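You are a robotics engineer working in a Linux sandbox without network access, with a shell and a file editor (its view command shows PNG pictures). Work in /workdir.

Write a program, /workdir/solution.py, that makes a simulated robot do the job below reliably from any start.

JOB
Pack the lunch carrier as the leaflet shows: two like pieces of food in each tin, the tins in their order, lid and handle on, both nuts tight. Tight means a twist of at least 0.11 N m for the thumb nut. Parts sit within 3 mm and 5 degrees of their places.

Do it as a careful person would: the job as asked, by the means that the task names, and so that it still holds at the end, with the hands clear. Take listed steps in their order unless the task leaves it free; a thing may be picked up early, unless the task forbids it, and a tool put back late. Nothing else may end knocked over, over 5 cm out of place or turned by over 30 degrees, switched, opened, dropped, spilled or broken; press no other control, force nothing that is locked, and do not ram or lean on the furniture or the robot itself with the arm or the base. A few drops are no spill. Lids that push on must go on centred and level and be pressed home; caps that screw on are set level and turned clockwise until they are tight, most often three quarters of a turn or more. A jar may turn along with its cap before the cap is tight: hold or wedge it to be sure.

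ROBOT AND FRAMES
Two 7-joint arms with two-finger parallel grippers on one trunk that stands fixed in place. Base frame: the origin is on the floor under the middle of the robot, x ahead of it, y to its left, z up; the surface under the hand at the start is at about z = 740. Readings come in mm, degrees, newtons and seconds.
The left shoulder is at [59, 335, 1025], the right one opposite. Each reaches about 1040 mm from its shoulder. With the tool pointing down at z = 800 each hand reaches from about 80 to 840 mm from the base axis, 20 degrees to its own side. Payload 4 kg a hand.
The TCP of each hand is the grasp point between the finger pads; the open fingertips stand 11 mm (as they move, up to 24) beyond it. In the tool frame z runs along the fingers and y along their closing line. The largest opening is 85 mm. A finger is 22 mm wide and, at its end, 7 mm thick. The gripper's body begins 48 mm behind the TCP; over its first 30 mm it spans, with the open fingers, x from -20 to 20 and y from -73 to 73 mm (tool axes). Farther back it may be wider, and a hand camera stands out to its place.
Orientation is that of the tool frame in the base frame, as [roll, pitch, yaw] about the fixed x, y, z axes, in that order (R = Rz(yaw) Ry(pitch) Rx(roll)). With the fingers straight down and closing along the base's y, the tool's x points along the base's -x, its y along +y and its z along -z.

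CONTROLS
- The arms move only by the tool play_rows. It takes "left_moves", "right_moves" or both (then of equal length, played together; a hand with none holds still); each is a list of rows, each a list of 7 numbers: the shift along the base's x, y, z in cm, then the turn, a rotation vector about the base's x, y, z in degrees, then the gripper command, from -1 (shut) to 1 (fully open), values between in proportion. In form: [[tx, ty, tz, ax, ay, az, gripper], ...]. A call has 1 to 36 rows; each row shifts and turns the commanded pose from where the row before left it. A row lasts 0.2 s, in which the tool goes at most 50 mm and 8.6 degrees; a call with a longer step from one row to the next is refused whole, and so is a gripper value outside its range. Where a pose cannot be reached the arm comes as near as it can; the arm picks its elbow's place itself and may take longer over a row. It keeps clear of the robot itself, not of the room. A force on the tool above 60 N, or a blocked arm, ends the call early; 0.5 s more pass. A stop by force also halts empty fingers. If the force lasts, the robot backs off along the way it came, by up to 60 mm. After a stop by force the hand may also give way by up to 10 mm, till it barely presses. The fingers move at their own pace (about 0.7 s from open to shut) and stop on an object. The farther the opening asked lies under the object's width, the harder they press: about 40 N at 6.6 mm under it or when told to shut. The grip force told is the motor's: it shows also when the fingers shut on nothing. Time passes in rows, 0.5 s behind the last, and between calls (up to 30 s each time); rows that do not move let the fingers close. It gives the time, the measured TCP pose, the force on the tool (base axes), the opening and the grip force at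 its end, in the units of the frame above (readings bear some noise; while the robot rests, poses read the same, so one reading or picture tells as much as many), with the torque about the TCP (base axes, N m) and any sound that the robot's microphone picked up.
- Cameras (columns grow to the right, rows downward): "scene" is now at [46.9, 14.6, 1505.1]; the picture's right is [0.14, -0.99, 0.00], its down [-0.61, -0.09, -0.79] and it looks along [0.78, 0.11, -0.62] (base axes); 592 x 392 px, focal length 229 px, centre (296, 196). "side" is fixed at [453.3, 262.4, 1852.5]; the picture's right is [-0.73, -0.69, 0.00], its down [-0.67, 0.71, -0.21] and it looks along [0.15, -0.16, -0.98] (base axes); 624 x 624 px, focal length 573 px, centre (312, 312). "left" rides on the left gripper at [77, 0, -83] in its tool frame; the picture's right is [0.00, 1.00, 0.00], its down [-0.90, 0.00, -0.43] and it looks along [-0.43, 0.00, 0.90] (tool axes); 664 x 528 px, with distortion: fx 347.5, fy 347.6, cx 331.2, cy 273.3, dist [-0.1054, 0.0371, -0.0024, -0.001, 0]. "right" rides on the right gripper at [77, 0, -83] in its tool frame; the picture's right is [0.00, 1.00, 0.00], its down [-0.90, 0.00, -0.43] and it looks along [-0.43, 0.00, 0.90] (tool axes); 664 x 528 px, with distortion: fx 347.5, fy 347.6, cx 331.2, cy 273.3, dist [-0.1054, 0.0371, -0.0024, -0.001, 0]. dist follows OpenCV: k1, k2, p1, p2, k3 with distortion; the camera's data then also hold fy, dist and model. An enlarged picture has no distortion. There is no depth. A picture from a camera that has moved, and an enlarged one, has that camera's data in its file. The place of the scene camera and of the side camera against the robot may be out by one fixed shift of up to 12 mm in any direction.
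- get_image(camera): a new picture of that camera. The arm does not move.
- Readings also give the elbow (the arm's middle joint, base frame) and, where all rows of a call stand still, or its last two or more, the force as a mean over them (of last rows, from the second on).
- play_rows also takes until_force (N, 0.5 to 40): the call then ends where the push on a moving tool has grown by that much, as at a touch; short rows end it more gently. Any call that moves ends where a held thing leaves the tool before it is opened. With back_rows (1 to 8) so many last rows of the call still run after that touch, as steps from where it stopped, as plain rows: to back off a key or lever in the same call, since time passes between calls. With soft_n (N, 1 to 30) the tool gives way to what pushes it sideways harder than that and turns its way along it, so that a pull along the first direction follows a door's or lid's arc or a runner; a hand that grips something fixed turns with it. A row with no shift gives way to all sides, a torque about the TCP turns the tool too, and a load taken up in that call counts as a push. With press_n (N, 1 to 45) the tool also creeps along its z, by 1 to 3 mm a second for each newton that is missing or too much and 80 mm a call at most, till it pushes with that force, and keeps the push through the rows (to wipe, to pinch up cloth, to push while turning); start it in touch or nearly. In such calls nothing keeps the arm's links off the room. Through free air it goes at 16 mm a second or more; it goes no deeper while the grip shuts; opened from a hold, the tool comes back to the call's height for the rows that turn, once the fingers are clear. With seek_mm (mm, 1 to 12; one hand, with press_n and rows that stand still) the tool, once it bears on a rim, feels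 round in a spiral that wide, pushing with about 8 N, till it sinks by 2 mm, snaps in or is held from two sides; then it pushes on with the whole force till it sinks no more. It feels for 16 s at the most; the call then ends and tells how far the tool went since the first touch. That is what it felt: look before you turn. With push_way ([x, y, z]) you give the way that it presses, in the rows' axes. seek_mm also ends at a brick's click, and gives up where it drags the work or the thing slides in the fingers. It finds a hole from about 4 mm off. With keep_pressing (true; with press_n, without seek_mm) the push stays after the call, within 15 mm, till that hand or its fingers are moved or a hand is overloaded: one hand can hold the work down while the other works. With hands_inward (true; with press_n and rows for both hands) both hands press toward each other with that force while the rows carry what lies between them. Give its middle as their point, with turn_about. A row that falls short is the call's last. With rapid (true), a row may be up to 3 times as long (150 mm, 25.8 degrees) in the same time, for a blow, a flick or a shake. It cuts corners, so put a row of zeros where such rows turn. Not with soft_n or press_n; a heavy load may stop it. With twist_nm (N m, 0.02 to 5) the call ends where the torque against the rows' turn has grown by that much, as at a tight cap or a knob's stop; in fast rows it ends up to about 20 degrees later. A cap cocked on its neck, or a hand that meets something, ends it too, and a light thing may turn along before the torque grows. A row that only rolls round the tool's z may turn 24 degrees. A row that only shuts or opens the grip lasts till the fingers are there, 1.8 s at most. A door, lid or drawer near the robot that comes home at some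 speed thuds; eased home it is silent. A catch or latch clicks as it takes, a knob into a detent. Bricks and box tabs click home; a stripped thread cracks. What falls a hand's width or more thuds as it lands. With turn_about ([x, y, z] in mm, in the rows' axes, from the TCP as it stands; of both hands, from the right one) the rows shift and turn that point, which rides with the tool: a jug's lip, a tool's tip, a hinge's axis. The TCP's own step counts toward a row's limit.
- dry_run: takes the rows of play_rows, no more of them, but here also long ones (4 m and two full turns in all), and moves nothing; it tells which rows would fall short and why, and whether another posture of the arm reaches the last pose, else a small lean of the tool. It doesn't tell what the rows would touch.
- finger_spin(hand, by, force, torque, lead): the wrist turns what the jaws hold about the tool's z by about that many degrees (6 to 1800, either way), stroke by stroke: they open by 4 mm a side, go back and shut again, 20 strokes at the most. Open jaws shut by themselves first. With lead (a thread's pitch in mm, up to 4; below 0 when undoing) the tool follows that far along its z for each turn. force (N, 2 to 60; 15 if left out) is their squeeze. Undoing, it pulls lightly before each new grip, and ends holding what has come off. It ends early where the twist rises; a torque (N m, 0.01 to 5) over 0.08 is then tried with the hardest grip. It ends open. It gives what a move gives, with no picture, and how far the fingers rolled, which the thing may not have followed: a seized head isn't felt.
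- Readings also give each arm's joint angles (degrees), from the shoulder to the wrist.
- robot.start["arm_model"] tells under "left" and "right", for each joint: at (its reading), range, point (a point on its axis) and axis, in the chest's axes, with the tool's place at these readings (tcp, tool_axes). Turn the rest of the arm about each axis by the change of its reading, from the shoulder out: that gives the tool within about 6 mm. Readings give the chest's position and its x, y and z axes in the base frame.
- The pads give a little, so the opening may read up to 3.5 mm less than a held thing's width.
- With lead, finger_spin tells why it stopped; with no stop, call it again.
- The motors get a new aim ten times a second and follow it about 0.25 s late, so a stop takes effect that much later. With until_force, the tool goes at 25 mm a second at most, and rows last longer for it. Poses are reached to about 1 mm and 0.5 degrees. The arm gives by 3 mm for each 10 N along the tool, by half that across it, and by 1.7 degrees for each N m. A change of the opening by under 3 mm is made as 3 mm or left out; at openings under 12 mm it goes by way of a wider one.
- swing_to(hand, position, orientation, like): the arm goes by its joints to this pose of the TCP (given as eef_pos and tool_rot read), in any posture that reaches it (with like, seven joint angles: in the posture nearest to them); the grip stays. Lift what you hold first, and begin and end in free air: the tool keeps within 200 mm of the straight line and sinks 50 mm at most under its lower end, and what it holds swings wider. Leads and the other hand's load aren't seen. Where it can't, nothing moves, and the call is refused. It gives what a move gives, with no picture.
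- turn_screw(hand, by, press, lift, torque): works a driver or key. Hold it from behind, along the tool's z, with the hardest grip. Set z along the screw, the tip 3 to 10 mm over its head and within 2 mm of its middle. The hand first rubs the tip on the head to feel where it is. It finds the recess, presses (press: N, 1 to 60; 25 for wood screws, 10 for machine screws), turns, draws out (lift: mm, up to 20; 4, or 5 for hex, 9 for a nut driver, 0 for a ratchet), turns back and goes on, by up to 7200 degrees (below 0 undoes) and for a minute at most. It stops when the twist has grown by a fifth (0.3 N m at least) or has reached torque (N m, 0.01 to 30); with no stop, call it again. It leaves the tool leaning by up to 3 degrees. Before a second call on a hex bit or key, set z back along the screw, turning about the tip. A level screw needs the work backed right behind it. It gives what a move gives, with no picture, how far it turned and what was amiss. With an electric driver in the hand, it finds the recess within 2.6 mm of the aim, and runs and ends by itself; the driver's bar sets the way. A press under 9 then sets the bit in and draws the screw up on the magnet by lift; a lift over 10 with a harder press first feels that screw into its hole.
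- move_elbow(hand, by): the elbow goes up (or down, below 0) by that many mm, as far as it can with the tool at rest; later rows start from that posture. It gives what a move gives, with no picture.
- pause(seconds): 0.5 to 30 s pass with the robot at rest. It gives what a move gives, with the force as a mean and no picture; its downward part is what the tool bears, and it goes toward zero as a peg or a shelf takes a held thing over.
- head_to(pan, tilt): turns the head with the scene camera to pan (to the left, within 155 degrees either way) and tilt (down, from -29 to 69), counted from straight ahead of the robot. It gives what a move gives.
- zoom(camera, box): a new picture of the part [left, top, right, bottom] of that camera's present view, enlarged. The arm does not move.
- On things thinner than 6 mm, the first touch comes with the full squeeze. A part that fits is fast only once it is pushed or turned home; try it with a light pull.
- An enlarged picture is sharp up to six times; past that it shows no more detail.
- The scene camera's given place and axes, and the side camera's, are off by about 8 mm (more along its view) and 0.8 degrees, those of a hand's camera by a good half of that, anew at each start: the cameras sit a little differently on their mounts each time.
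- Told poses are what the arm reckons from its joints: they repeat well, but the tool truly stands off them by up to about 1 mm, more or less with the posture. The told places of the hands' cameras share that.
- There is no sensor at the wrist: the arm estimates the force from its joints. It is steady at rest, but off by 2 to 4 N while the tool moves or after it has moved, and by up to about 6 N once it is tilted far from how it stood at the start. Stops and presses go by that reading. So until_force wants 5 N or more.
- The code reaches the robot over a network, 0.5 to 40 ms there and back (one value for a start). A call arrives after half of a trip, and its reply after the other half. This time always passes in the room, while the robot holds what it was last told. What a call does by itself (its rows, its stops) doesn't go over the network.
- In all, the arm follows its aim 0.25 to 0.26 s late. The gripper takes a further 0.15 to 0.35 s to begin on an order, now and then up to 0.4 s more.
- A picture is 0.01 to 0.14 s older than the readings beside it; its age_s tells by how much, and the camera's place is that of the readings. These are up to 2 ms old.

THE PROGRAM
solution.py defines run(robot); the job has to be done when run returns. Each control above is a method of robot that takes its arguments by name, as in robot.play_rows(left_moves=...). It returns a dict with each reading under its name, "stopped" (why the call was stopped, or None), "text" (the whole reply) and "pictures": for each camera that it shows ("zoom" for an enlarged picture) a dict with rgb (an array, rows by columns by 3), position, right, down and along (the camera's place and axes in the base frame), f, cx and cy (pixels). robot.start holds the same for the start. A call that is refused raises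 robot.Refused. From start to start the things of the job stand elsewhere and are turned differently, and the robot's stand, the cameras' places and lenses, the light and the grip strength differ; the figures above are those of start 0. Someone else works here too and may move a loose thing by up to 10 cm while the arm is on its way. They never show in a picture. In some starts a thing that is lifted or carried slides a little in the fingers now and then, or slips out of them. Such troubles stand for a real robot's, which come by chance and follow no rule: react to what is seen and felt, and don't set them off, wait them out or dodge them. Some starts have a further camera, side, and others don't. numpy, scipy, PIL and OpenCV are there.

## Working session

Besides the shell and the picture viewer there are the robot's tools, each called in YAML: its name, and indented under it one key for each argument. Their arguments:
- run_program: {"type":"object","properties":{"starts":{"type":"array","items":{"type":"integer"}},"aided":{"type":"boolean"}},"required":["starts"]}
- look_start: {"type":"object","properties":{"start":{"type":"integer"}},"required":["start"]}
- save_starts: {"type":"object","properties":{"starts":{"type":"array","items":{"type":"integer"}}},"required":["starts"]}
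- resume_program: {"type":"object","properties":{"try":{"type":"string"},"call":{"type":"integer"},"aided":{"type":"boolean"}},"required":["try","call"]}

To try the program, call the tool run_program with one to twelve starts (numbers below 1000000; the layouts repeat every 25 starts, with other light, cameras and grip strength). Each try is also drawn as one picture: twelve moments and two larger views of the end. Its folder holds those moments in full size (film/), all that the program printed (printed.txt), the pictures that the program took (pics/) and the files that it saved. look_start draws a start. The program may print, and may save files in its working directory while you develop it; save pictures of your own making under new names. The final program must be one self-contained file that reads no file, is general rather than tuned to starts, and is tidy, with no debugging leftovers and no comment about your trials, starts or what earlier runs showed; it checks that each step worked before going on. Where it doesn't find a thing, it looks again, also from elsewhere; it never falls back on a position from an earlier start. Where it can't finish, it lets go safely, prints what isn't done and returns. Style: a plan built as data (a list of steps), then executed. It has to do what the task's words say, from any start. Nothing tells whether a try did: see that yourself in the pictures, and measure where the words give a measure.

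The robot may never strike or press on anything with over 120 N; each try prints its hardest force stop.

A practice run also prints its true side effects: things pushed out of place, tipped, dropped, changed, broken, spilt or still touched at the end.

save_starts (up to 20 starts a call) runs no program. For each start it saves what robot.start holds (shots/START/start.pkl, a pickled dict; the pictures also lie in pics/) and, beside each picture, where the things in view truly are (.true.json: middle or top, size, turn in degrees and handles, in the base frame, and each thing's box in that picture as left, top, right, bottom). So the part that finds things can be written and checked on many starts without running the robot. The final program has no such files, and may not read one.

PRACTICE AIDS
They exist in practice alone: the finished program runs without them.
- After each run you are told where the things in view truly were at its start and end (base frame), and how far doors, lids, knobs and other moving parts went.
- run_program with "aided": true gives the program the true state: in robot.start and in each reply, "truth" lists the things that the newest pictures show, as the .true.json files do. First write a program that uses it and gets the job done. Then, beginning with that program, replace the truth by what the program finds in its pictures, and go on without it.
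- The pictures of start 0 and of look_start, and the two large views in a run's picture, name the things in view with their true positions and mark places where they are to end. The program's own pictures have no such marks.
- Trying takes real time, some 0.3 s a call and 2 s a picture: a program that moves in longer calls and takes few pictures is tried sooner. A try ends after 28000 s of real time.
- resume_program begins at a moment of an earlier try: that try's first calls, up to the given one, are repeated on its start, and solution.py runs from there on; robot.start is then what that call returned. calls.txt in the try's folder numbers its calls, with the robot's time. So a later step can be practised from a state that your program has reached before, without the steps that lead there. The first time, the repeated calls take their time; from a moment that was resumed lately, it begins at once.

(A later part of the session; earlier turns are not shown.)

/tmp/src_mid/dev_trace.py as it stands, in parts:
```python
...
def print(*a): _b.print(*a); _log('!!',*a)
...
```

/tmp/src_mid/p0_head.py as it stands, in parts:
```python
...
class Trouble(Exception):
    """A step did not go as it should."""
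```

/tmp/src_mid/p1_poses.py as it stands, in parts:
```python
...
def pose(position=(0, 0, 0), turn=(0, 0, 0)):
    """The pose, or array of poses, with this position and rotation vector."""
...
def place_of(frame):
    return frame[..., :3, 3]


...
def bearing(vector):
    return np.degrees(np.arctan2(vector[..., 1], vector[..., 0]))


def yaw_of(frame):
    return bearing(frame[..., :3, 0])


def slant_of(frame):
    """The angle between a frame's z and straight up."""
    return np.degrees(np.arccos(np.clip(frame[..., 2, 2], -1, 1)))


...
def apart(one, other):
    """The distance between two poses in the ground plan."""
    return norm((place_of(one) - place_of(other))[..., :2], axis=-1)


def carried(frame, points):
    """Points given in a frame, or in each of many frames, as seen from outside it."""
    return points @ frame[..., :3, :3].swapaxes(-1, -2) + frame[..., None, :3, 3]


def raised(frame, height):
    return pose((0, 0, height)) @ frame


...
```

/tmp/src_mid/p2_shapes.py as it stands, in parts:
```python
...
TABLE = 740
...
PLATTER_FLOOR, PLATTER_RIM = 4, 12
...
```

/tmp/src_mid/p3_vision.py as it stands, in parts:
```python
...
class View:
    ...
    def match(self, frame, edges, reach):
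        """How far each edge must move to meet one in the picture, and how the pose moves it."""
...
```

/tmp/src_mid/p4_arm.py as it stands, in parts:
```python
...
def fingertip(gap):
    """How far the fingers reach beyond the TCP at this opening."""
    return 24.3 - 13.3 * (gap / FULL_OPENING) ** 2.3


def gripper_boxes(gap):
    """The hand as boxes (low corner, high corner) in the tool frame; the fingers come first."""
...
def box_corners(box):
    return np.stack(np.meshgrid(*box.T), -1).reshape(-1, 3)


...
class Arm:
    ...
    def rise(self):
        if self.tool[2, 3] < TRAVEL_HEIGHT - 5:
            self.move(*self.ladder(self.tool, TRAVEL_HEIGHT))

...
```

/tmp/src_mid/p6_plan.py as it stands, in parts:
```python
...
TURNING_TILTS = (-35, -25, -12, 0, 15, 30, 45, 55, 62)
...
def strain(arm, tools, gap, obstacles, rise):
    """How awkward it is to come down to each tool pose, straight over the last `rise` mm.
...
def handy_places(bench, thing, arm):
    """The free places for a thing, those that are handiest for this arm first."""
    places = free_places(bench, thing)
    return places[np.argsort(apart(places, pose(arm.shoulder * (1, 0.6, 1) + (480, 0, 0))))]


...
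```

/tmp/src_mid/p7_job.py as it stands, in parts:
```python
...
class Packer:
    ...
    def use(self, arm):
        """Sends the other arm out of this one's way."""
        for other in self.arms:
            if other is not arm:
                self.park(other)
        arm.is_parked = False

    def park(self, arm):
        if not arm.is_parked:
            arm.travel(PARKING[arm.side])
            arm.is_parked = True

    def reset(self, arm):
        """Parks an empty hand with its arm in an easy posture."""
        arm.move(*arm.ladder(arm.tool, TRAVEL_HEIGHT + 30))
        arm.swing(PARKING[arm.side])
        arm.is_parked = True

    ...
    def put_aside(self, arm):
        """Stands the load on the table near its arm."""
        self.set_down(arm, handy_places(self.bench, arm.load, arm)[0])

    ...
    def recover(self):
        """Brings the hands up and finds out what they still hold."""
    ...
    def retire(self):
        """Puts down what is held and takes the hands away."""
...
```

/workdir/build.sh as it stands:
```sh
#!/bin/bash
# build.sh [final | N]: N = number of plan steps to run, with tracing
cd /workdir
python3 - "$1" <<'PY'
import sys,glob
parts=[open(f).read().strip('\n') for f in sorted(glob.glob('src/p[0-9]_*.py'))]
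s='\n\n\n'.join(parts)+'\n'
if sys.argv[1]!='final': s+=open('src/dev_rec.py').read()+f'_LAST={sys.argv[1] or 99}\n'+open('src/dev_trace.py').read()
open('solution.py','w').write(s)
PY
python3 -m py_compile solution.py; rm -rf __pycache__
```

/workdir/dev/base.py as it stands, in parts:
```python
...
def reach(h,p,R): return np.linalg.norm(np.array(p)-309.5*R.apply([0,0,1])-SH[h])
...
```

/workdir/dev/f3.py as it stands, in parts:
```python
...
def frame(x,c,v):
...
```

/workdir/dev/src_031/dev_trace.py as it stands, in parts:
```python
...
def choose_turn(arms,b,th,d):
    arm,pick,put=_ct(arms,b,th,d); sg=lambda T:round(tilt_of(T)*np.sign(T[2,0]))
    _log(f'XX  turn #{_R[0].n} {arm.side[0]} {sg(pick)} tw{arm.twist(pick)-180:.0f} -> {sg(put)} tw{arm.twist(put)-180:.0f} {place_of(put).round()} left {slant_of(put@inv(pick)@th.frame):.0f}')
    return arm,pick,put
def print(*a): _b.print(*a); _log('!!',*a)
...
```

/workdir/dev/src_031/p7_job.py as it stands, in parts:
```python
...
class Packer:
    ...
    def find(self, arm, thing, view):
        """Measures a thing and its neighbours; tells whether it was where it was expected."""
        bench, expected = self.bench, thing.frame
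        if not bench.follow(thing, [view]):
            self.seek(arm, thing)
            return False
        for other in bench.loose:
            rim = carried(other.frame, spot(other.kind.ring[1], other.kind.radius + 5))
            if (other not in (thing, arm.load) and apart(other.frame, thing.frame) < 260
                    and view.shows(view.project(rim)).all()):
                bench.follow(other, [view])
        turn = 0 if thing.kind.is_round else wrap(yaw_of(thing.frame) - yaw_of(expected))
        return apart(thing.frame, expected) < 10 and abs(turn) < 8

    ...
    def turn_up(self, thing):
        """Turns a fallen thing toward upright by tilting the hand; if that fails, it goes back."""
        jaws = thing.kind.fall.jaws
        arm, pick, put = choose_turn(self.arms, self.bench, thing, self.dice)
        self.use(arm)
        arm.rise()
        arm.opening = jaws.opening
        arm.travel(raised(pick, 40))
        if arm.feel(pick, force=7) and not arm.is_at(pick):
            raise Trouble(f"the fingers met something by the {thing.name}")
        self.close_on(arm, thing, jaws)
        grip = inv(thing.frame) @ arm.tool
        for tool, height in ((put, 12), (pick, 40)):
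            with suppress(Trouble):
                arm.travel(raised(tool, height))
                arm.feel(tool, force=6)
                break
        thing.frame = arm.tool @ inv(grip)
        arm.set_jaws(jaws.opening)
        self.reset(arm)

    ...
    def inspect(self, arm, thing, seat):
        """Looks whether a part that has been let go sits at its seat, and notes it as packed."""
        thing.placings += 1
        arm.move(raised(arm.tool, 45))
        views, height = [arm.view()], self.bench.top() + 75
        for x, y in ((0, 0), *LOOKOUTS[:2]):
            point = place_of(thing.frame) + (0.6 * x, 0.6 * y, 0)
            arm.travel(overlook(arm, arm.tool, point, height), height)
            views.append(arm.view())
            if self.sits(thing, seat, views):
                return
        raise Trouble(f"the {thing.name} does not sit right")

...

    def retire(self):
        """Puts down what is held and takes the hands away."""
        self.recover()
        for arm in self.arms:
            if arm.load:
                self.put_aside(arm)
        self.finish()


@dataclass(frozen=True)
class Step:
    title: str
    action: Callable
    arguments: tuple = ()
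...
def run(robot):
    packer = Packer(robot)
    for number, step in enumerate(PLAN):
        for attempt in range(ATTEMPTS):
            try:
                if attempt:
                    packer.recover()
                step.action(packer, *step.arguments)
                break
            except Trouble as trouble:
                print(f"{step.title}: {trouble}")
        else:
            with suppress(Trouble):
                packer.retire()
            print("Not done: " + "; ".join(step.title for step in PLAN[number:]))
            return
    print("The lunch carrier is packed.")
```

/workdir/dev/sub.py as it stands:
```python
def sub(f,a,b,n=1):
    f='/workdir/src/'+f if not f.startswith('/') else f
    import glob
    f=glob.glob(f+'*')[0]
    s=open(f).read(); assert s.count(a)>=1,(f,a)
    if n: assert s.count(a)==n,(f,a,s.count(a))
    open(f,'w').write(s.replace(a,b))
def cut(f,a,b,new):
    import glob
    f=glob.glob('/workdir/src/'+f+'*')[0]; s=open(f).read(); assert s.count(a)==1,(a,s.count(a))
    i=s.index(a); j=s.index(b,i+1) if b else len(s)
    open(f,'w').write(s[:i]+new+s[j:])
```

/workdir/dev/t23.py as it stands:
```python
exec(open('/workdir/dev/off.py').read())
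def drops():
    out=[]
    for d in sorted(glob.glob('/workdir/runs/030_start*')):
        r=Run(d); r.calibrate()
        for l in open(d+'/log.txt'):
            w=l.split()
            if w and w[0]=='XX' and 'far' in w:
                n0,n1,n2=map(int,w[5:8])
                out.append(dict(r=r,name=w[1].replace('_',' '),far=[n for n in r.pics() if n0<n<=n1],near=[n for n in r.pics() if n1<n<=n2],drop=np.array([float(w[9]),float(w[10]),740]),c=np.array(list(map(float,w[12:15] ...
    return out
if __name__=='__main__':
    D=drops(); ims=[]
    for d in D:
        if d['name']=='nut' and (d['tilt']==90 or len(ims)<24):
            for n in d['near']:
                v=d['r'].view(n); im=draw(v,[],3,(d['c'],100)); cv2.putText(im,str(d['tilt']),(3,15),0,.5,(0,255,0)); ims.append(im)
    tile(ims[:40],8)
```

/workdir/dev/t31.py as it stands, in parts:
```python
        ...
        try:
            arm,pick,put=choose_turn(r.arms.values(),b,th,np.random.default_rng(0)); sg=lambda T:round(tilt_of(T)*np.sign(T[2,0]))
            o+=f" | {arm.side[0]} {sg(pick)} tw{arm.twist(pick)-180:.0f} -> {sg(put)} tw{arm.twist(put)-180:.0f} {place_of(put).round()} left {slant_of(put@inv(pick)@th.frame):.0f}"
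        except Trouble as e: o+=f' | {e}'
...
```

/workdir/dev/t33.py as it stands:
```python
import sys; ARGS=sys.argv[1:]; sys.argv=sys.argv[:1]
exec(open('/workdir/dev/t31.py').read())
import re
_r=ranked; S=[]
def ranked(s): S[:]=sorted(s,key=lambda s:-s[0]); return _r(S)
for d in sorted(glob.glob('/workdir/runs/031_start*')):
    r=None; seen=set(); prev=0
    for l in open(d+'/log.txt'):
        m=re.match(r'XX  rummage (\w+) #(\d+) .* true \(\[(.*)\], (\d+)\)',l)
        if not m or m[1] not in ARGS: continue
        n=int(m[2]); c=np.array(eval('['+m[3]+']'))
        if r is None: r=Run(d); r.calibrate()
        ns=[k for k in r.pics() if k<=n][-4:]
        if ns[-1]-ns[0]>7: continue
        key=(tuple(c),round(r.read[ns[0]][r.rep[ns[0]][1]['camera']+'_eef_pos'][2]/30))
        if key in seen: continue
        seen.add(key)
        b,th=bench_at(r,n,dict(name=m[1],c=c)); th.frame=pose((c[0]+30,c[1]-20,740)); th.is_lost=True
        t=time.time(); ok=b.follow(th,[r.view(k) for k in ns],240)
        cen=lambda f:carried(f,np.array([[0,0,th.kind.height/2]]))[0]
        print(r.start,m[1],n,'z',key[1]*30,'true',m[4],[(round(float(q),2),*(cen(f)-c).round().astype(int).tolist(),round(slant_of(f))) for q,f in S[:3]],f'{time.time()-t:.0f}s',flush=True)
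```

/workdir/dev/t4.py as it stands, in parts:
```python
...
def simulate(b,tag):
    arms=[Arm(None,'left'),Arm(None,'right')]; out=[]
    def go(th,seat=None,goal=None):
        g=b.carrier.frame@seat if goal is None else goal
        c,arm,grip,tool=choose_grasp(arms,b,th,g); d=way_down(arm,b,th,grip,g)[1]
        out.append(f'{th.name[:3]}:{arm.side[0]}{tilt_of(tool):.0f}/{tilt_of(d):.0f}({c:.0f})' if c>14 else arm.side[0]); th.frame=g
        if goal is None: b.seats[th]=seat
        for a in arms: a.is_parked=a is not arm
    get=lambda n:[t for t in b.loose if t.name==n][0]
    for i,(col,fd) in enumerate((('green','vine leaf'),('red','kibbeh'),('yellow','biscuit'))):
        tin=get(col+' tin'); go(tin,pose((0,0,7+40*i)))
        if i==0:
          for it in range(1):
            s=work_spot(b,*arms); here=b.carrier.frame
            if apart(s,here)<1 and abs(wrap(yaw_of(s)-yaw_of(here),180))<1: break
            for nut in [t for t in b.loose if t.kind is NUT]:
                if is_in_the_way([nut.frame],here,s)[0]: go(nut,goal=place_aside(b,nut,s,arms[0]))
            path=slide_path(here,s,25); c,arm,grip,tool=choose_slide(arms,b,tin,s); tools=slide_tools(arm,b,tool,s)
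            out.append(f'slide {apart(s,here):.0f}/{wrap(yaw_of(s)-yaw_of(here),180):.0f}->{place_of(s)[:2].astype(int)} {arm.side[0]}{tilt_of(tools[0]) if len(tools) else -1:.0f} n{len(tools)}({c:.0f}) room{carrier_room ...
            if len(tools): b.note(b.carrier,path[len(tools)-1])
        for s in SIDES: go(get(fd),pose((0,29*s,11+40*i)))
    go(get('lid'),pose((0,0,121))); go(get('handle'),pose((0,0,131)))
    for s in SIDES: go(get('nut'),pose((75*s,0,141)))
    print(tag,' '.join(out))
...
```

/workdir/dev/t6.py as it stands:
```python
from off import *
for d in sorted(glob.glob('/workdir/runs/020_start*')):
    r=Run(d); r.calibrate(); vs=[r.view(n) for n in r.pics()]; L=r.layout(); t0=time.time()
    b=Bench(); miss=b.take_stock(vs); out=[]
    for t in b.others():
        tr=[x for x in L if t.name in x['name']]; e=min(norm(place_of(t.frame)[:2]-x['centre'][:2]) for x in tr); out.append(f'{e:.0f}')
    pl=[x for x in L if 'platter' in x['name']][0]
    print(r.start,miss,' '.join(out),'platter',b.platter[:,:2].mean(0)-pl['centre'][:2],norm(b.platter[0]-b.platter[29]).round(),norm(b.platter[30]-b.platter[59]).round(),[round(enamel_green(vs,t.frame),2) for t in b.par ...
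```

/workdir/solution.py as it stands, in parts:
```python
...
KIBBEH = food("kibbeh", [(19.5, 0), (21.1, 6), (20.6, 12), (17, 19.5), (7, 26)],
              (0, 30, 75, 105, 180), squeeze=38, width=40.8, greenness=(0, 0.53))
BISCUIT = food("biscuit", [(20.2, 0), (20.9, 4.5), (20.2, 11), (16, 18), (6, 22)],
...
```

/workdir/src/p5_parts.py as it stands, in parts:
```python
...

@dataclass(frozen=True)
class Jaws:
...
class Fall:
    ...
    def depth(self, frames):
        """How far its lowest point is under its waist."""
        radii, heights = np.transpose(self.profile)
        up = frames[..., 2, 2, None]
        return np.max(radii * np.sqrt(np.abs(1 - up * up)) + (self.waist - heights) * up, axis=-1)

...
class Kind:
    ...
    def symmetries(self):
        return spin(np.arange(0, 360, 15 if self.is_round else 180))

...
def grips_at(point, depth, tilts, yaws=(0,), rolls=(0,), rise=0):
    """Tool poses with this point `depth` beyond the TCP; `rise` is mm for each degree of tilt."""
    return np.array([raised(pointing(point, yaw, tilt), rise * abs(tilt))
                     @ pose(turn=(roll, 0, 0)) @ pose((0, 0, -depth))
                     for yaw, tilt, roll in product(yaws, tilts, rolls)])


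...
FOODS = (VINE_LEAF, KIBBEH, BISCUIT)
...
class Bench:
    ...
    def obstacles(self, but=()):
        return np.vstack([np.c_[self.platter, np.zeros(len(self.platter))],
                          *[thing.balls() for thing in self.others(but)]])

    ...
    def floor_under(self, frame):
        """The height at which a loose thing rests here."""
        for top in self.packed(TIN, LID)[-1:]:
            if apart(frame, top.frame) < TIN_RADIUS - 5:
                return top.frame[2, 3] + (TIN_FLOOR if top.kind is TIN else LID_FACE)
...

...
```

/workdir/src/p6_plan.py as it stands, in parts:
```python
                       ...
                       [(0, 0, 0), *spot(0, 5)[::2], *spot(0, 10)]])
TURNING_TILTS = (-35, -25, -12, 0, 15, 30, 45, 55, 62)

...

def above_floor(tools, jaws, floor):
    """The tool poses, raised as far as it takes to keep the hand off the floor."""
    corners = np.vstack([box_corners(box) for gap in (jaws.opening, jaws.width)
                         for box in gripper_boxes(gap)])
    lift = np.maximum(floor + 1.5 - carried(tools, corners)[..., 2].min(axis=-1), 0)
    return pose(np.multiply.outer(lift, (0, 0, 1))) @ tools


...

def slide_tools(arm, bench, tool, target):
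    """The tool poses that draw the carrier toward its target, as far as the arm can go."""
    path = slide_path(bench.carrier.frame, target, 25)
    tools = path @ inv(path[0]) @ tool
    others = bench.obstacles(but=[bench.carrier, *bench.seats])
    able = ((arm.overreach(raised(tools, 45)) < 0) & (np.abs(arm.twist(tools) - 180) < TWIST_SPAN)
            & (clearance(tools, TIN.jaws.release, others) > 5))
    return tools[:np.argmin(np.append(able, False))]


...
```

```bash
cd /workdir && export OMP_NUM_THREADS=1 && cat > /tmp/e3.py <<'E'
exec(open('/workdir/dev/sub.py').read())
sub('p6','TURNING_TILTS = (-35, -25, -12, 0, 15, 30, 45, 55, 62)','TURNING_TILTS = (-45, -35, -25, -12, 0, 15, 30, 45, 55, 62, 70)')
cut('p6','def above_floor','def slide_tools','''def headroom(tools, jaws):
    """For each tool pose, the height under which the hand does not reach."""
    corners = np.vstack([box_corners(box) for gap in (jaws.opening, jaws.width)
                         for box in gripper_boxes(gap)])
    return carried(tools, corners)[..., 2].min(axis=-1) - 1.5


def ways_to_lift(arm, bench, thing, axis):
    """The cost and tool pose of each way to take a fallen thing along this axis of it."""
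    fall, floor = thing.kind.fall, bench.floor_under(thing.frame)
    jaws, line = fall.jaws[axis], thing.frame[:3, axis]
    waist = place_of(thing.frame @ pose((0, 0, fall.waist)))
    tilts, yaws, but = TURNING_TILTS, bearing(line) + np.array([90, 270]), [thing]
    if floor > TABLE + PLATTER_FLOOR and thing.kind in FOODS:
        tilts, yaws = [0], yaw_of(bench.carrier.frame) + np.array([90, 270])
        but = [thing, *bench.seats]
    elif thing.kind.is_round and axis == 0:
        yaws = yaws[0] + np.arange(0, 360, 15)
    for tilt in tilts:
        tools = grips_at(waist, fingertip(jaws.width) - 7, [tilt], yaws)
        lift = max(floor - headroom(tools[0], jaws), 0)
        tools = raised(tools, lift)
        along = np.abs(tools[:, :3, 1] @ thing.frame[:3, 2])
        skew = 90 * (along if axis == 0 else np.sqrt(np.abs(1 - along ** 2)))
        costs = strain(arm, tools, jaws.opening, bench.obstacles(but), 40) + skew + lift
        yield from ((cost, tool) for cost, tool, amiss in zip(costs, tools, skew)
                    if np.isfinite(cost) and amiss < 36 and lift < 10)


def ways_to_drop(arm, bench, thing, jaws):
    """For each tilt of the hand, the cost and tool pose of the best way to put a thing down."""
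    places = handy_places(bench, thing, arm)
    places = places[np.unique(np.geomspace(1, len(places), 60).astype(int)) - 1]
    places = (places[:, None] @ thing.kind.symmetries[::1 + thing.kind.is_round]).reshape(-1, 4, 4)
    distance = 0.03 * apart(places, places[0])
    for tilt in TURNING_TILTS:
        tools = places @ grips_at((0, 0, thing.kind.fall.waist), fingertip(jaws.width) - 7,
                                  [tilt], [90])
        tools = raised(tools, max(TABLE - headroom(tools[0], jaws), 0))
        costs = distance + strain(arm, tools, jaws.opening, bench.obstacles([thing]), 40)
        yield costs.min(), tools[np.argmin(costs)]


def choose_turn(arms, bench, thing, dice):
    """The arm, jaws and tool poses to take a fallen thing and leave it as upright as can be."""
    fall, options = thing.kind.fall, []
    for arm, (axis, jaws) in product(arms, fall.jaws.items()):
        for (cost, pick), (more, put) in product(ways_to_lift(arm, bench, thing, axis),
                                                 ways_to_drop(arm, bench, thing, jaws)):
            rest = put @ inv(pick) @ thing.frame
            bottom = (rest @ pose((0, 0, fall.waist)))[2, 3] - fall.depth(rest)
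            drop = max(bottom - headroom(put, jaws), 0)
            cost += more + max(slant_of(rest) - 6, 0) + 2 * drop + dice.uniform(0, 6)
            cost += 0 if thing.kind.is_round else 300 * abs(rest[2, 0])
            options.append((cost, arm, jaws, pick, raised(put, TABLE + drop - bottom)))
    cost, *choice = min(options, key=lambda option: option[0], default=[np.inf])
    if not np.isfinite(cost):
        raise Trouble(f"no hand can turn the {thing.name} up")
    return choice


''')
sub('p7','''        jaws = thing.kind.fall.jaws
        arm, pick, put = choose_turn(self.arms, self.bench, thing, self.dice)
        self.use(arm)
        arm.rise()
''','''        arm, jaws, pick, put = choose_turn(self.arms, self.bench, thing, self.dice)
        self.reset(arm)
        self.use(arm)
''')
sub('p7','''            if (other not in (thing, arm.load) and apart(other.frame, thing.frame) < 260
                    and view''','''            if (other not in (thing, arm.load) and not other.is_lost
                    and apart(other.frame, thing.frame) < 260
                    and view''')
cut('p7','    def retire','@dataclass','''    def retire(self):
        """Puts down what is held and takes the hands away."""
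        with suppress(Trouble):
            self.recover()
        for arm in self.arms:
            with suppress(Trouble):
                if arm.load:
                    self.use(arm)
                    self.put_aside(arm)
                self.park(arm)


''')
sub('p7','''            with suppress(Trouble):
                packer.retire()
''','''            packer.retire()
''')
sub('p7','''        thing.placings += 1
''','''        thing.placings, thing.wound = thing.placings + 1, 0
''')
sub('/workdir/src/dev_trace','''    arm,pick,put=_ct(arms,b,th,d);''','''    arm,jaws,pick,put=_ct(arms,b,th,d);''')
sub('/workdir/src/dev_trace','''{arm.side[0]} {sg(pick)}''','''{arm.side[0]} w{jaws.width} {sg(pick)}''')
sub('/workdir/src/dev_trace','''    return arm,pick,put''','''    return arm,jaws,pick,put''')
sub('/workdir/dev/t31','arm,pick,put=choose_turn','arm,jaws,pick,put=choose_turn')
sub('/workdir/dev/t31','''{arm.side[0]} {sg(pick)}''','''{arm.side[0]} w{jaws.width} {sg(pick)}''')
E
python3 /tmp/e3.py; timeout 570 python3 dev/t31.py all nut 2>&1 | cut -c1-230
```

```text
0 nut 0 far 0 0.94 bad [] 3s | near True 0 [-0. -1. -0.] [(0, 0.97), (180, 0.81)] 2s
0 nut 0 far 0 0.93 bad [(0.41, 981, 237, 752, 90)] 2s | near True 0 [ 0. -1.  0.] [(0, 0.96), (180, 0.8)] 1s
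0 nut 180 far 180 0.95 bad [] 3s | near True 180 [-0. -0.  0.] [(180, 0.95), (0, 0.81)] 2s | l w24 62 tw-66 -> -45 tw-68 [559.  15. 766.] left 73 5s
0 nut 0 far 0 0.97 bad [(0.4, 992, 135, 752, 89)] 2s | near True 0 [ 1. -0.  0.] [(0, 0.96), (180, 0.8)] 1s
12 nut 90 far 90 0.69 bad [] 1s | near True 90 [ 1.  0. -0.] [(90, 0.7), (0, 0.47)] 1s | l w24 0 tw33 -> 62 tw-73 [543. 173. 762.] left 28 4s
12 nut 180 far 180 0.86 bad [] 2s | near True 180 [ 1. -0.  0.] [(180, 0.94), (0, 0.83)] 1s | l w24 -35 tw-89 -> 62 tw-73 [543. 173. 762.] left 83 5s
19 nut 180 far 180 0.95 bad [] 3s | near True 180 [-0.  1.  0.] [(180, 0.96), (0, 0.8)] 2s | r w24 62 tw-81 -> -35 tw-57 [ 645. -208.  767.] left 83 6s
19 nut 180 far 180 0.93 bad [(0.47, 897, 262, 752, 90)] 2s | near True 180 [-1.  1.  0.] [(180, 0.96), (0, 0.79)] 1s | l w24 -45 tw92 -> 62 tw82 [507. 198. 762.] left 73 5s
23 nut 90 far 90 0.59 bad [] 3s | near True 90 [ 1.  0. -0.] [(90, 0.66)] 1s | r w24 62 tw72 -> -12 tw76 [ 715. -227.  769.] left 16 11s
23 nut 180 far 180 0.92 bad [(0.37, 935, 203, 752, 89)] 2s | near True 180 [0. 1. 0.] [(180, 0.94), (0, 0.78)] 1s | l w24 55 tw33 -> -45 tw-75 [529. 165. 766.] left 80 8s
3 nut 180 far 180 0.94 bad [] 3s | near True 180 [-0.  0.  0.] [(180, 0.95), (0, 0.81)] 1s | l w24 62 tw61 -> -45 tw-80 [559. 195. 766.] left 73 7s
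3 nut 180 far 180 0.94 bad [] 3s | near True 180 [-0.  0.  0.] [(180, 0.93), (0, 0.86)] 2s | r w24 62 tw-78 -> -45 tw88 [555. 136. 766.] left 73 8s
7 nut 90 far 90 0.54 bad [] 2s | near True 90 [ 0.  0. -0.] [(90, 0.65)] 1s | r w24 45 tw-108 -> 62 tw78 [ 693. -258.  763.] left 73 7s
7 nut 180 far 180 0.91 bad [] 2s | near True 180 [1. 0. 0.] [(180, 0.93), (0, 0.84)] 1s | r w24 62 tw36 -> -45 tw-78 [ 685. -242.  766.] left 73 6s
```

```bash
cd /workdir && export OMP_NUM_THREADS=1 && timeout 570 python3 dev/t31.py all kibbeh biscuit "vine leaf" 2>&1 | cut -c1-230
```

```text
0 kibbeh 0 far 0 0.92 bad [] 6s | near True 0 [ 0.  1. -0.] [(0, 0.95), (180, 0.5)] 4s
0 kibbeh 0 far 0 0.87 bad [] 6s | near True 0 [-1.  2. -0.] [(0, 0.86), (180, 0.45)] 3s
0 vine leaf 0 far 0 0.92 bad [] 4s | near True 0 [-1.  1. -0.] [(0, 0.89), (30, 0.57)] 3s
0 vine leaf 0 far 0 0.63 bad [] 4s | near True 0 [-1.  1. -1.] [(0, 0.67), (30, 0.42)] 1s
0 biscuit 0 far 0 0.92 bad [(0.46, 579, -168, 766, 75)] 6s | near True 0 [-1.  1. -0.] [(0, 0.87)] 4s
0 biscuit 75 far 75 0.83 bad [(0.71, 871, 143, 751, 180)] 6s | near True 75 [-1.  1.  0.] [(75, 0.87), (105, 0.77)] 3s | no hand can turn the biscuit up 1s
12 kibbeh 29 far 30 0.90 bad [] 6s | near True 30 [-3.  2.  0.] [(30, 0.89), (180, 0.81)] 3s | r w40.8 0 tw18 -> 15 tw15 [ 787. -112.  770.] left 22 2s
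12 kibbeh 180 far 180 0.76 bad [] 6s | near True 180 [0. 0. 0.] [(180, 0.75), (75, 0.58)] 4s | r w40.8 -35 tw-108 -> 70 tw22 [ 778. -117.  766.] left 75 3s
12 vine leaf 0 far 0 0.95 bad [] 4s | near True 0 [ 1.  0. -0.] [(0, 0.89), (30, 0.58)] 2s
12 vine leaf 0 far 0 0.82 bad [] 3s | near True 0 [ 1.  1. -0.] [(0, 0.8), (30, 0.58)] 2s
12 biscuit 0 far 0 0.92 bad [(0.62, 587, -97, 766, 74)] 5s | near True 0 [1. 0. 0.] [(0, 0.86), (180, 0.47)] 4s
12 biscuit 180 far 180 0.93 bad [] 5s | near True 180 [1. 2. 0.] [(180, 0.9), (30, 0.74)] 2s | l w42 -45 tw-105 -> 70 tw104 [528. 268. 766.] left 65 1s
19 kibbeh 168 far 180 0.87 bad [] 5s | near True 180 [-1. -0. -1.] [(180, 0.94), (30, 0.75)] 3s | r w40.8 -35 tw118 -> 70 tw34 [ 628. -207.  766.] left 75 3s
19 kibbeh 168 far 180 0.65 bad [] 5s | near True 180 [-0. -1. -1.] [(180, 0.74), (105, 0.54)] 2s | l w40.8 -45 tw-102 -> 70 tw85 [508. 198. 767.] left 65 2s
19 vine leaf 0 far 0 0.94 bad [] 4s | near True 0 [-0.  1. -1.] [(0, 0.93), (30, 0.69)] 2s
19 vine leaf 0 far 0 0.71 bad [] 4s | near True 0 [ 0.  1. -0.] [(0, 0.68)] 2s
19 biscuit 0 far 0 0.93 bad [(0.6, 592, -83, 766, 74)] 6s | near True 0 [-0.  0.  0.] [(0, 0.86), (180, 0.48)] 3s
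19 biscuit 74 far 75 0.88 bad [(0.5, 668, -201, 751, 0)] 6s | near True 75 [ 0. -0. -1.] [(75, 0.79), (105, 0.59)] 3s | r w42 55 tw-43 -> -12 tw-11 [ 643. -200.  766.] left 8 2s
23 kibbeh 0 far 0 0.97 bad [] 6s | near True 0 [ 0.  0. -0.] [(0, 0.97), (30, 0.51)] 4s
23 kibbeh 168 far 105 0.60 bad [(0.45, 699, -220, 761, 30)] 5s | near True 180 [ 2. -1. -1.] [(180, 0.7), (75, 0.57)] 3s | l w40.8 -35 tw-129 -> 70 tw86 [523. 168. 766.] left 75 4s
23 vine leaf 0 far 0 0.96 bad [] 3s | near True 0 [-0.  0. -0.] [(0, 0.95), (30, 0.72)] 2s
23 vine leaf 0 far 0 0.77 bad [] 3s | near True 0 [ 0. -0. -0.] [(0, 0.7)] 2s
23 biscuit 0 far 0 0.94 bad [(0.48, 539, -217, 766, 74)] 4s | near True 0 [ 0. -1.  0.] [(0, 0.87), (30, 0.43)] 3s
23 biscuit 180 far 180 0.92 bad [(0.72, 636, -23, 762, 75)] 4s | near True 180 [ 0. -0.  0.] [(180, 0.95), (30, 0.75)] 2s | l w42 -45 tw-115 -> 70 tw86 [523. 168. 766.] left 65 3s
3 kibbeh 0 far 0 0.97 bad [] 4s | near True 0 [-0.  0. -0.] [(0, 0.97), (30, 0.65)] 3s
3 kibbeh 0 far 0 0.87 bad [(0.67, 814, -136, 762, 74)] 4s | near True 0 [-0.  0.  0.] [(0, 0.79), (30, 0.56)] 2s
3 vine leaf 0 far 0 0.94 bad [] 2s | near True 0 [ 0. -0. -0.] [(0, 0.84), (30, 0.54)] 2s
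3 vine leaf 180 far 0 0.70 bad [] 3s | near True 0 [-0. -0. -0.] [(0, 0.68), (30, 0.65)] 1s
3 biscuit 0 far 0 0.92 bad [(0.58, 599, -66, 766, 75)] 4s | near True 0 [ 0. -1.  0.] [(0, 0.86), (180, 0.44)] 3s
3 biscuit 180 far 180 0.93 bad [(0.63, 615, 226, 762, 74)] 4s | near True 180 [ 1. -0.  0.] [(180, 0.95), (30, 0.74)] 2s | l w42 -45 tw52 -> 70 tw-38 [628. 227. 766.] left 65 2s
7 kibbeh 0 far 0 0.96 bad [] 4s | near True 0 [1. 0. 0.] [(0, 0.93), (180, 0.47)] 3s
7 kibbeh 168 far 180 0.65 bad [] 4s | near True 180 [-0.  1. -1.] [(180, 0.51), (75, 0.5)] 3s | r w40.8 -45 tw-86 -> 70 tw78 [ 708. -242.  767.] left 65 3s
7 vine leaf 0 far 0 0.94 bad [] 3s | near True 0 [ 0. -0. -0.] [(0, 0.89), (30, 0.67)] 2s
7 vine leaf 0 far 0 0.73 bad [] 3s | near True 0 [ 1. -1. -0.] [(0, 0.59)] 1s
7 biscuit 0 far 0 0.92 bad [(0.43, 512, -164, 766, 74)] 4s | near True 0 [ 1. -0.  0.] [(0, 0.82), (180, 0.49)] 3s
7 biscuit 77 far 75 0.88 bad [(0.69, 832, -168, 751, 180)] 4s | near True 75 [-0. -0.  0.] [(75, 0.78), (105, 0.54)] 2s | r w42 55 tw-2 -> -12 tw-35 [523.  40. 766.] left 8 1s
```

```bash
cd /workdir && export OMP_NUM_THREADS=1 && timeout 570 python3 dev/t33.py nut kibbeh biscuit 2>&1 | cut -c1-170; python3 dev/t6.py | cut -c1-120
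```

```text
< truncated: earlier output is in /tmp/bash_jobs.1000/c35ea0c14709/stdout >
020 true 180 [(0.95, 1, 0, 0, 180), (0.78, 1, 0, 0, 0), (0.68, 1, 0, 4, 90)] 2s
6 nut 405 z 930 true 180 [(0.95, 1, 0, 0, 180), (0.78, 1, 0, 0, 0), (0.62, 0, -3, 4, 90)] 2s
6 nut 425 z 1020 true 90 [(0.64, 1, 0, 0, 90), (0.49, 2, 0, -4, 180)] 2s
6 nut 433 z 930 true 90 [(0.68, 0, 0, 0, 90), (0.44, 2, -1, -4, 180)] 2s
6 nut 453 z 1020 true 0 [(0.94, 1, 1, 0, 0), (0.77, 1, 1, 0, 180), (0.64, 0, 0, 4, 90)] 2s
6 nut 461 z 930 true 0 [(0.95, 0, 1, 0, 0), (0.76, 0, 0, 0, 180), (0.46, 0, -2, 4, 90)] 2s
8 nut 77 z 1020 true 180 [(0.93, 1, -1, 0, 180), (0.76, 1, 0, 0, 0), (0.61, 4, -1, 4, 90)] 2s
8 nut 85 z 930 true 180 [(0.94, 1, -1, 0, 180), (0.76, 1, 0, 0, 0), (0.61, 0, -3, 4, 90)] 2s
8 nut 107 z 1020 true 180 [(0.94, 2, -1, 0, 180), (0.77, 2, -1, 0, 0), (0.62, 4, -1, 4, 90)] 2s
8 nut 115 z 930 true 180 [(0.94, 1, -1, 0, 180), (0.76, 1, 0, 0, 0), (0.61, 2, -1, 4, 90)] 2s
8 nut 135 z 1020 true 90 [(0.53, 2, 0, 0, 90), (0.43, 0, 2, -4, 0)] 2s
8 nut 143 z 930 true 90 [(0.62, 1, 0, 0, 90), (0.43, 0, 2, -4, 0), (0.42, 0, 1, -4, 180)] 2s
8 nut 165 z 1020 true 90 [(0.52, 1, -1, 0, 90), (0.44, 0, 2, -4, 0)] 2s
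8 nut 173 z 930 true 90 [(0.59, 1, -1, 0, 90), (0.44, -1, 1, -4, 180), (0.42, -1, 2, -4, 0)] 2s
8 nut 193 z 1020 true 0 [(0.92, 1, -1, 0, 0), (0.81, 1, -1, 0, 180), (0.58, 4, -1, 4, 90)] 2s
8 nut 201 z 930 true 0 [(0.95, 1, -1, 0, 0), (0.77, 1, -1, 0, 180), (0.44, 4, -2, 4, 90)] 2s
8 kibbeh 374 z 1020 true 106 [(0.61, 0, 0, 2, 105), (0.61, 0, 1, 4, 75), (0.53, 0, 6, -5, 0)] 4s
8 kibbeh 382 z 930 true 106 [(0.66, 0, 0, 2, 105), (0.51, 0, 1, 4, 75), (0.45, 1, 3, -5, 0)] 4s
8 kibbeh 403 z 1020 true 106 [(0.68, 0, 1, 2, 105), (0.59, 5, 5, -5, 180), (0.55, 7, 7, 4, 75)] 4s
8 kibbeh 411 z 870 true 106 [(0.61, 0, 1, 2, 105), (0.54, 0, 1, 4, 75), (0.44, 5, 5, -5, 180)] 3s
8 biscuit 481 z 1020 true 0 [(0.65, 4, -1, 0, 0), (0.53, 0, 1, 9, 30), (0.43, 1, 2, 9, 105)] 4s
8 biscuit 489 z 930 true 0 [(0.64, 0, 0, 0, 0), (0.47, 203, 222, 11, 75), (0.42, 1, 0, 9, 30)] 4s
8 nut 512 z 1020 true 180 [(0.92, 1, 0, 0, 180), (0.75, 1, 0, 0, 0), (0.66, 1, -1, 4, 90)] 2s
8 nut 520 z 930 true 180 [(0.93, 1, 0, 0, 180), (0.74, 1, 0, 0, 0), (0.55, 3, 0, 4, 90)] 2s
8 nut 540 z 1020 true 90 [(0.56, 1, -1, 0, 90), (0.41, 3, -2, -4, 180)] 2s
8 nut 548 z 930 true 90 [(0.6, 1, -1, 0, 90)] 2s
8 nut 569 z 1020 true 90 [(0.54, 1, -1, 0, 90), (0.41, 2, -2, -4, 180), (0.32, 112, -267, -4, 180)] 2s
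8 nut 577 z 930 true 90 [(0.63, 1, -1, 0, 90), (0.39, -127, 59, 0, 90)] 2s
8 nut 597 z 1020 true 0 [(0.94, 1, -1, 0, 0), (0.77, 2, -1, 0, 180), (0.66, 2, -1, 4, 90)] 2s
8 nut 605 z 930 true 0 [(0.94, 1, 0, 0, 0), (0.77, 1, -1, 0, 180), (0.45, 0, 0, 4, 90)] 2s
9 nut 81 z 1020 true 90 [(0.68, 1, -1, 0, 90), (0.49, 2, -1, -4, 180)] 2s
9 nut 89 z 930 true 90 [(0.71, 0, -1, 0, 90)] 2s
9 nut 111 z 1020 true 90 [(0.68, 0, 0, 0, 90), (0.49, 2, 0, -4, 180)] 2s
9 nut 119 z 930 true 90 [(0.71, 0, 0, 0, 90), (0.45, 2, -1, -4, 180)] 2s
9 nut 141 z 1020 true 0 [(0.94, 0, 0, 0, 0), (0.76, 1, -1, 0, 180), (0.55, 3, -1, 4, 90)] 2s
9 nut 149 z 930 true 0 [(0.95, 0, 0, 0, 0), (0.76, 1, 0, 0, 180), (0.48, 3, -1, 4, 90)] 2s
9 kibbeh 269 z 1020 true 0 [(0.89, 0, 0, 0, 0), (0.54, 1, -4, 8, 30), (0.41, -5, 0, 0, 180)] 4s
9 kibbeh 277 z 930 true 0 [(0.88, 0, 1, 0, 0)] 4s
9 biscuit 302 z 1020 true 68 [(0.79, 0, 0, -1, 75), (0.65, 0, 0, -3, 105), (0.56, 6, -2, -12, 180)] 4s
9 biscuit 310 z 870 true 68 [(0.75, 0, 1, -1, 75), (0.61, 0, 0, -3, 105), (0.61, 161, 155, -3, 30)] 4s
9 biscuit 330 z 1020 true 0 [(0.8, 0, -1, 0, 0), (0.61, -1, 0, 0, 180), (0.57, 0, -2, 9, 30)] 5s
9 biscuit 338 z 930 true 0 [(0.78, 0, -1, 0, 0), (0.49, -6, 0, 11, 75), (0.44, 1, 0, 9, 30)] 4s
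9 nut 389 z 1020 true 90 [(0.64, 0, -1, 0, 90), (0.49, 2, 0, -4, 180), (0.44, 1, 0, -4, 0)] 2s
9 nut 397 z 930 true 90 [(0.7, 0, 0, 0, 90), (0.46, 1, 0, -4, 180)] 2s
9 nut 417 z 1020 true 0 [(0.93, 0, 0, 0, 0), (0.75, 1, 0, 0, 180), (0.64, -1, 0, 4, 90)] 2s
9 nut 425 z 930 true 0 [(0.94, 0, 0, 0, 0), (0.75, 0, 0, 0, 180), (0.51, 3, 0, 4, 90)] 2s
Still running in the background as job /tmp/bash_jobs.1000/c35ea0c14709 (pid 11393).
```

```bash
cd /workdir; sleep 30; cat /tmp/bash_jobs.1000/c35ea0c14709/rc; tail -12 /tmp/bash_jobs.1000/c35ea0c14709/stdout | cut -c1-130; python3 - <<'E'
import re
n=bad=0
for l in open('/tmp/bash_jobs.1000/c35ea0c14709/stdout'):
    m=re.match(r'(\d+) (\w+) (\d+) z (\d+) true (\d+) (\[.*\])',l)
    if m:
        n+=1; S=eval(m[6])
        if not S or max(map(abs,S[0][1:3]))>6 or abs(S[0][4]-int(m[5]))>25: bad+=1; print(l[:150].strip())
print(n,bad)
E
```

```text
0
9 nut 417 z 1020 true 0 [(0.93, 0, 0, 0, 0), (0.75, 1, 0, 0, 180), (0.64, -1, 0, 4, 90)] 2s
9 nut 425 z 930 true 0 [(0.94, 0, 0, 0, 0), (0.75, 0, 0, 0, 180), (0.51, 3, 0, 4, 90)] 2s
26 [] 1 0 1 1 1 0 2 1 1 1 1 1 1 1 platter [-0.09  1.55] 250.0 159.0 [np.float64(0.21), np.float64(0.65), np.float64(1.06
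28 [] 1 1 1 1 1 1 1 1 1 0 0 0 0 0 platter [-0.48 -0.86] 160.0 250.0 [np.float64(0.27), np.float64(0.7), np.float64(1.28)
30 [] 1 1 2 2 2 2 2 3 2 2 2 2 2 2 platter [-1.97  1.2 ] 160.0 251.0 [np.float64(0.28), np.float64(0.68), np.float64(1.22
32 [] 1 1 1 1 0 2 1 0 1 2 1 1 1 1 platter [-1.49  1.55] 251.0 159.0 [np.float64(0.29), np.float64(0.67), np.float64(1.43
34 [] 1 2 2 2 2 1 1 2 2 2 1 2 1 1 platter [-1.21  0.73] 160.0 250.0 [np.float64(0.24), np.float64(0.68), np.float64(1.22
36 [] 1 1 1 1 1 1 0 0 0 1 0 1 1 0 platter [0.81 1.27] 160.0 252.0 [np.float64(0.33), np.float64(0.72), np.float64(1.38)]
38 [] 3 3 3 1 4 4 2 3 3 3 3 2 2 3 platter [-0.59  0.01] 255.0 161.0 [np.float64(0.25), np.float64(0.68), np.float64(1.28
40 [] 1 0 0 1 2 1 1 1 1 1 1 1 1 1 platter [1.61 0.08] 251.0 159.0 [np.float64(0.2), np.float64(0.67), np.float64(1.26)] 
42 [] 1 1 1 1 0 1 1 1 1 1 0 1 1 1 platter [-0.73 -0.86] 250.0 160.0 [np.float64(0.29), np.float64(0.71), np.float64(1.3)
44 [] 1 1 1 1 1 1 0 0 1 1 1 1 1 1 platter [-0.44  0.09] 159.0 250.0 [np.float64(0.3), np.float64(0.7), np.float64(1.13)]
10 nut 863 z 930 true 90 [(0.42, -2, -1, -4, 180), (0.34, 262, 45, -4, 180), (0.33, 240, 142, 0, 90)] 1s
4 kibbeh 288 z 1020 true 146 [(0.67, 6, -1, 6, 30), (0.67, 4, -1, -2, 180), (0.48, 6, 1, -2, 0)] 3s
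4 kibbeh 296 z 930 true 146 [(0.65, 290, 117, -2, 180), (0.64, 286, 109, 5, 105), (0.62, 290, 118, 6, 30)] 3s
5 kibbeh 351 z 1020 true 145 [(0.71, -3, 3, -2, 180), (0.61, -4, 5, 6, 30), (0.57, -6, 6, 7, 75)] 4s
5 kibbeh 359 z 930 true 145 [(0.66, -3, 3, -2, 180), (0.56, -5, 4, 6, 30), (0.55, 2, -1, 7, 75)] 4s
178 5
```

```bash
cd /workdir && export OMP_NUM_THREADS=1 && python3 - <<'E'
exec(open('/workdir/dev/sub.py').read())
sub('p5','(0, 30, 75, 105, 180), squeeze=38,','(0, 30, 75, 105, 145, 180), squeeze=38,')
E
ls runs | grep ^029 | tr '\n' ' '; (timeout 500 python3 dev/t4.py 2>&1 | cut -c1-150 | tail -26); ./build.sh; python3 -c "import ast;ast.parse(open('solution.py').read())"; python3 -m pyflakes solution.py 2>/dev/null | head
```

```text
029_start13 029_start14 029_start15 029_start16 029_start17 029_start18 029_start20 029_start21 029_start22 029_start24 Traceback (most recent call last):
  File "/workdir/dev/t4.py", line 44, in <module>
    try: simulate(bench_of(layout(st)),st)
         ~~~~~~~~^^^^^^^^^^^^^^^^^^^^^^^^^
  File "/workdir/dev/t4.py", line 30, in simulate
    s=work_spot(b,*arms); here=b.carrier.frame
  File "sol", line 1245, in work_spot
  File "sol", line 942, in is_within
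TypeError: 'NoneType' object is not subscriptable
```

```bash
cd /workdir && export OMP_NUM_THREADS=1 && sed -i 's/try: simulate(bench_of(layout(st)),st)/try: b_=bench_of(layout(st)); b_.extent=b_.obstacles(); simulate(b_,st)/' dev/t4.py && (timeout 560 python3 dev/t4.py 2>&1 | cut -c1-170 | tail -28)
```

```text
Traceback (most recent call last):
  File "/workdir/dev/t4.py", line 44, in <module>
    try: b_=bench_of(layout(st)); b_.extent=b_.obstacles(); simulate(b_,st)
                                                            ~~~~~~~~^^^^^^^
  File "/workdir/dev/t4.py", line 35, in simulate
    out.append(f'slide {apart(s,here):.0f}/{wrap(yaw_of(s)-yaw_of(here),180):.0f}->{place_of(s)[:2].astype(int)} {arm.side[0]}{tilt_of(tools[0]) if len(tools) else -1:.0f
                                                                                                                                                                          
NameError: name 'carrier_room' is not defined
```

```bash
cd /workdir && export OMP_NUM_THREADS=1 && sed -i 's/carrier_room(/room_for(FRAME,/g' dev/t4.py && (timeout 560 python3 dev/t4.py 2>&1 | cut -c1-190 | tail -28)
```

```text
0 l l slide 129/-24->[606  92] l0 n25(1) room53/54 r r l l r l l r r r l l
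1 l l l slide 140/-47->[582 164] l0 n25(1) room52/56 l l l l l l l l r r l l
2 l l l slide 55/-20->[606  92] l0 n25(1) room57/57 l l l l r l l r r r r r
3 l l l slide 185/64->[594 200] l8 n25(3) room28/55 l l l l l l l l l r l l
4 l l slide 168/-29->[534 248] l0 n25(1) room36/55 l l l l l l l l l r l l
5 l slide 153/71->[582 152] l0 n25(2) room50/51 l l l l l l l l r r l r
6 l l l slide 123/-82->[594 188] l0 n25(1) room43/47 l l l l l l l l l r l l
7 l slide 28/66->[606 104] l0 n25(1) room38/50 l l l l l l l r r r r l
8 l l slide 128/-17->[546 188] l0 n25(1) room28/51 l l l l l l l l r r l l
9 l l slide 161/-20->[522 188] l0 n25(1) room47/55 l l l l l l l l l r l l
10 l l slide 221/78->[534 200] l8 n25(3) room40/56 l l l l l l l l r r l l
11 l l slide 99/-14->[618  68] l0 n25(2) room50/55 r r l l l l l r r r r r
12 l slide 76/89->[618 152] l0 n25(1) room40/47 l l l l l l l r r r l l
13 l slide 75/57->[594 128] l0 n25(1) room48/48 l l l l l l l l r r l l
14 l l l slide 122/59->[594 104] l0 n25(1) room56/56 l l l l r l l r r r r l
15 l l slide 153/-18->[534 176] l0 n25(1) room42/50 l l l l l l l l r r l l
16 l l slide 203/-8->[558 164] l0 n25(2) room42/56 l l l l l l l l r r r nut:l22/22(15)
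17 l l slide 97/78->[594 176] l0 n25(1) room43/53 l l l l l l l l l r l l
18 l l slide 65/-40->[630  32] l0 n25(1) room57/65 r r l l r l r r lid:r35/35(14) r r r
19 l l slide 171/85->[546 260] l0 n25(1) room43/55 l l l l l l l l l r l l
20 l slide 31/43->[546 152] l0 n25(1) room80/95 l l l l l l l r l r l l
21 l slide 117/62->[594 104] l0 n25(1) room55/55 r r l l l l l r lid:r35/35(14) r l l
22 l l l slide 212/-64->[546 152] l0 n25(2) room46/54 l l l l l l l l r r l l
23 l l slide 100/68->[630  56] l0 n25(2) room56/64 r r l l r l l r r r r nut:r28/28(17)
24 l l l slide 115/-27->[618 116] l0 n25(1) room33/51 l l l l l l l r r r l l
2.9545199871063232
```

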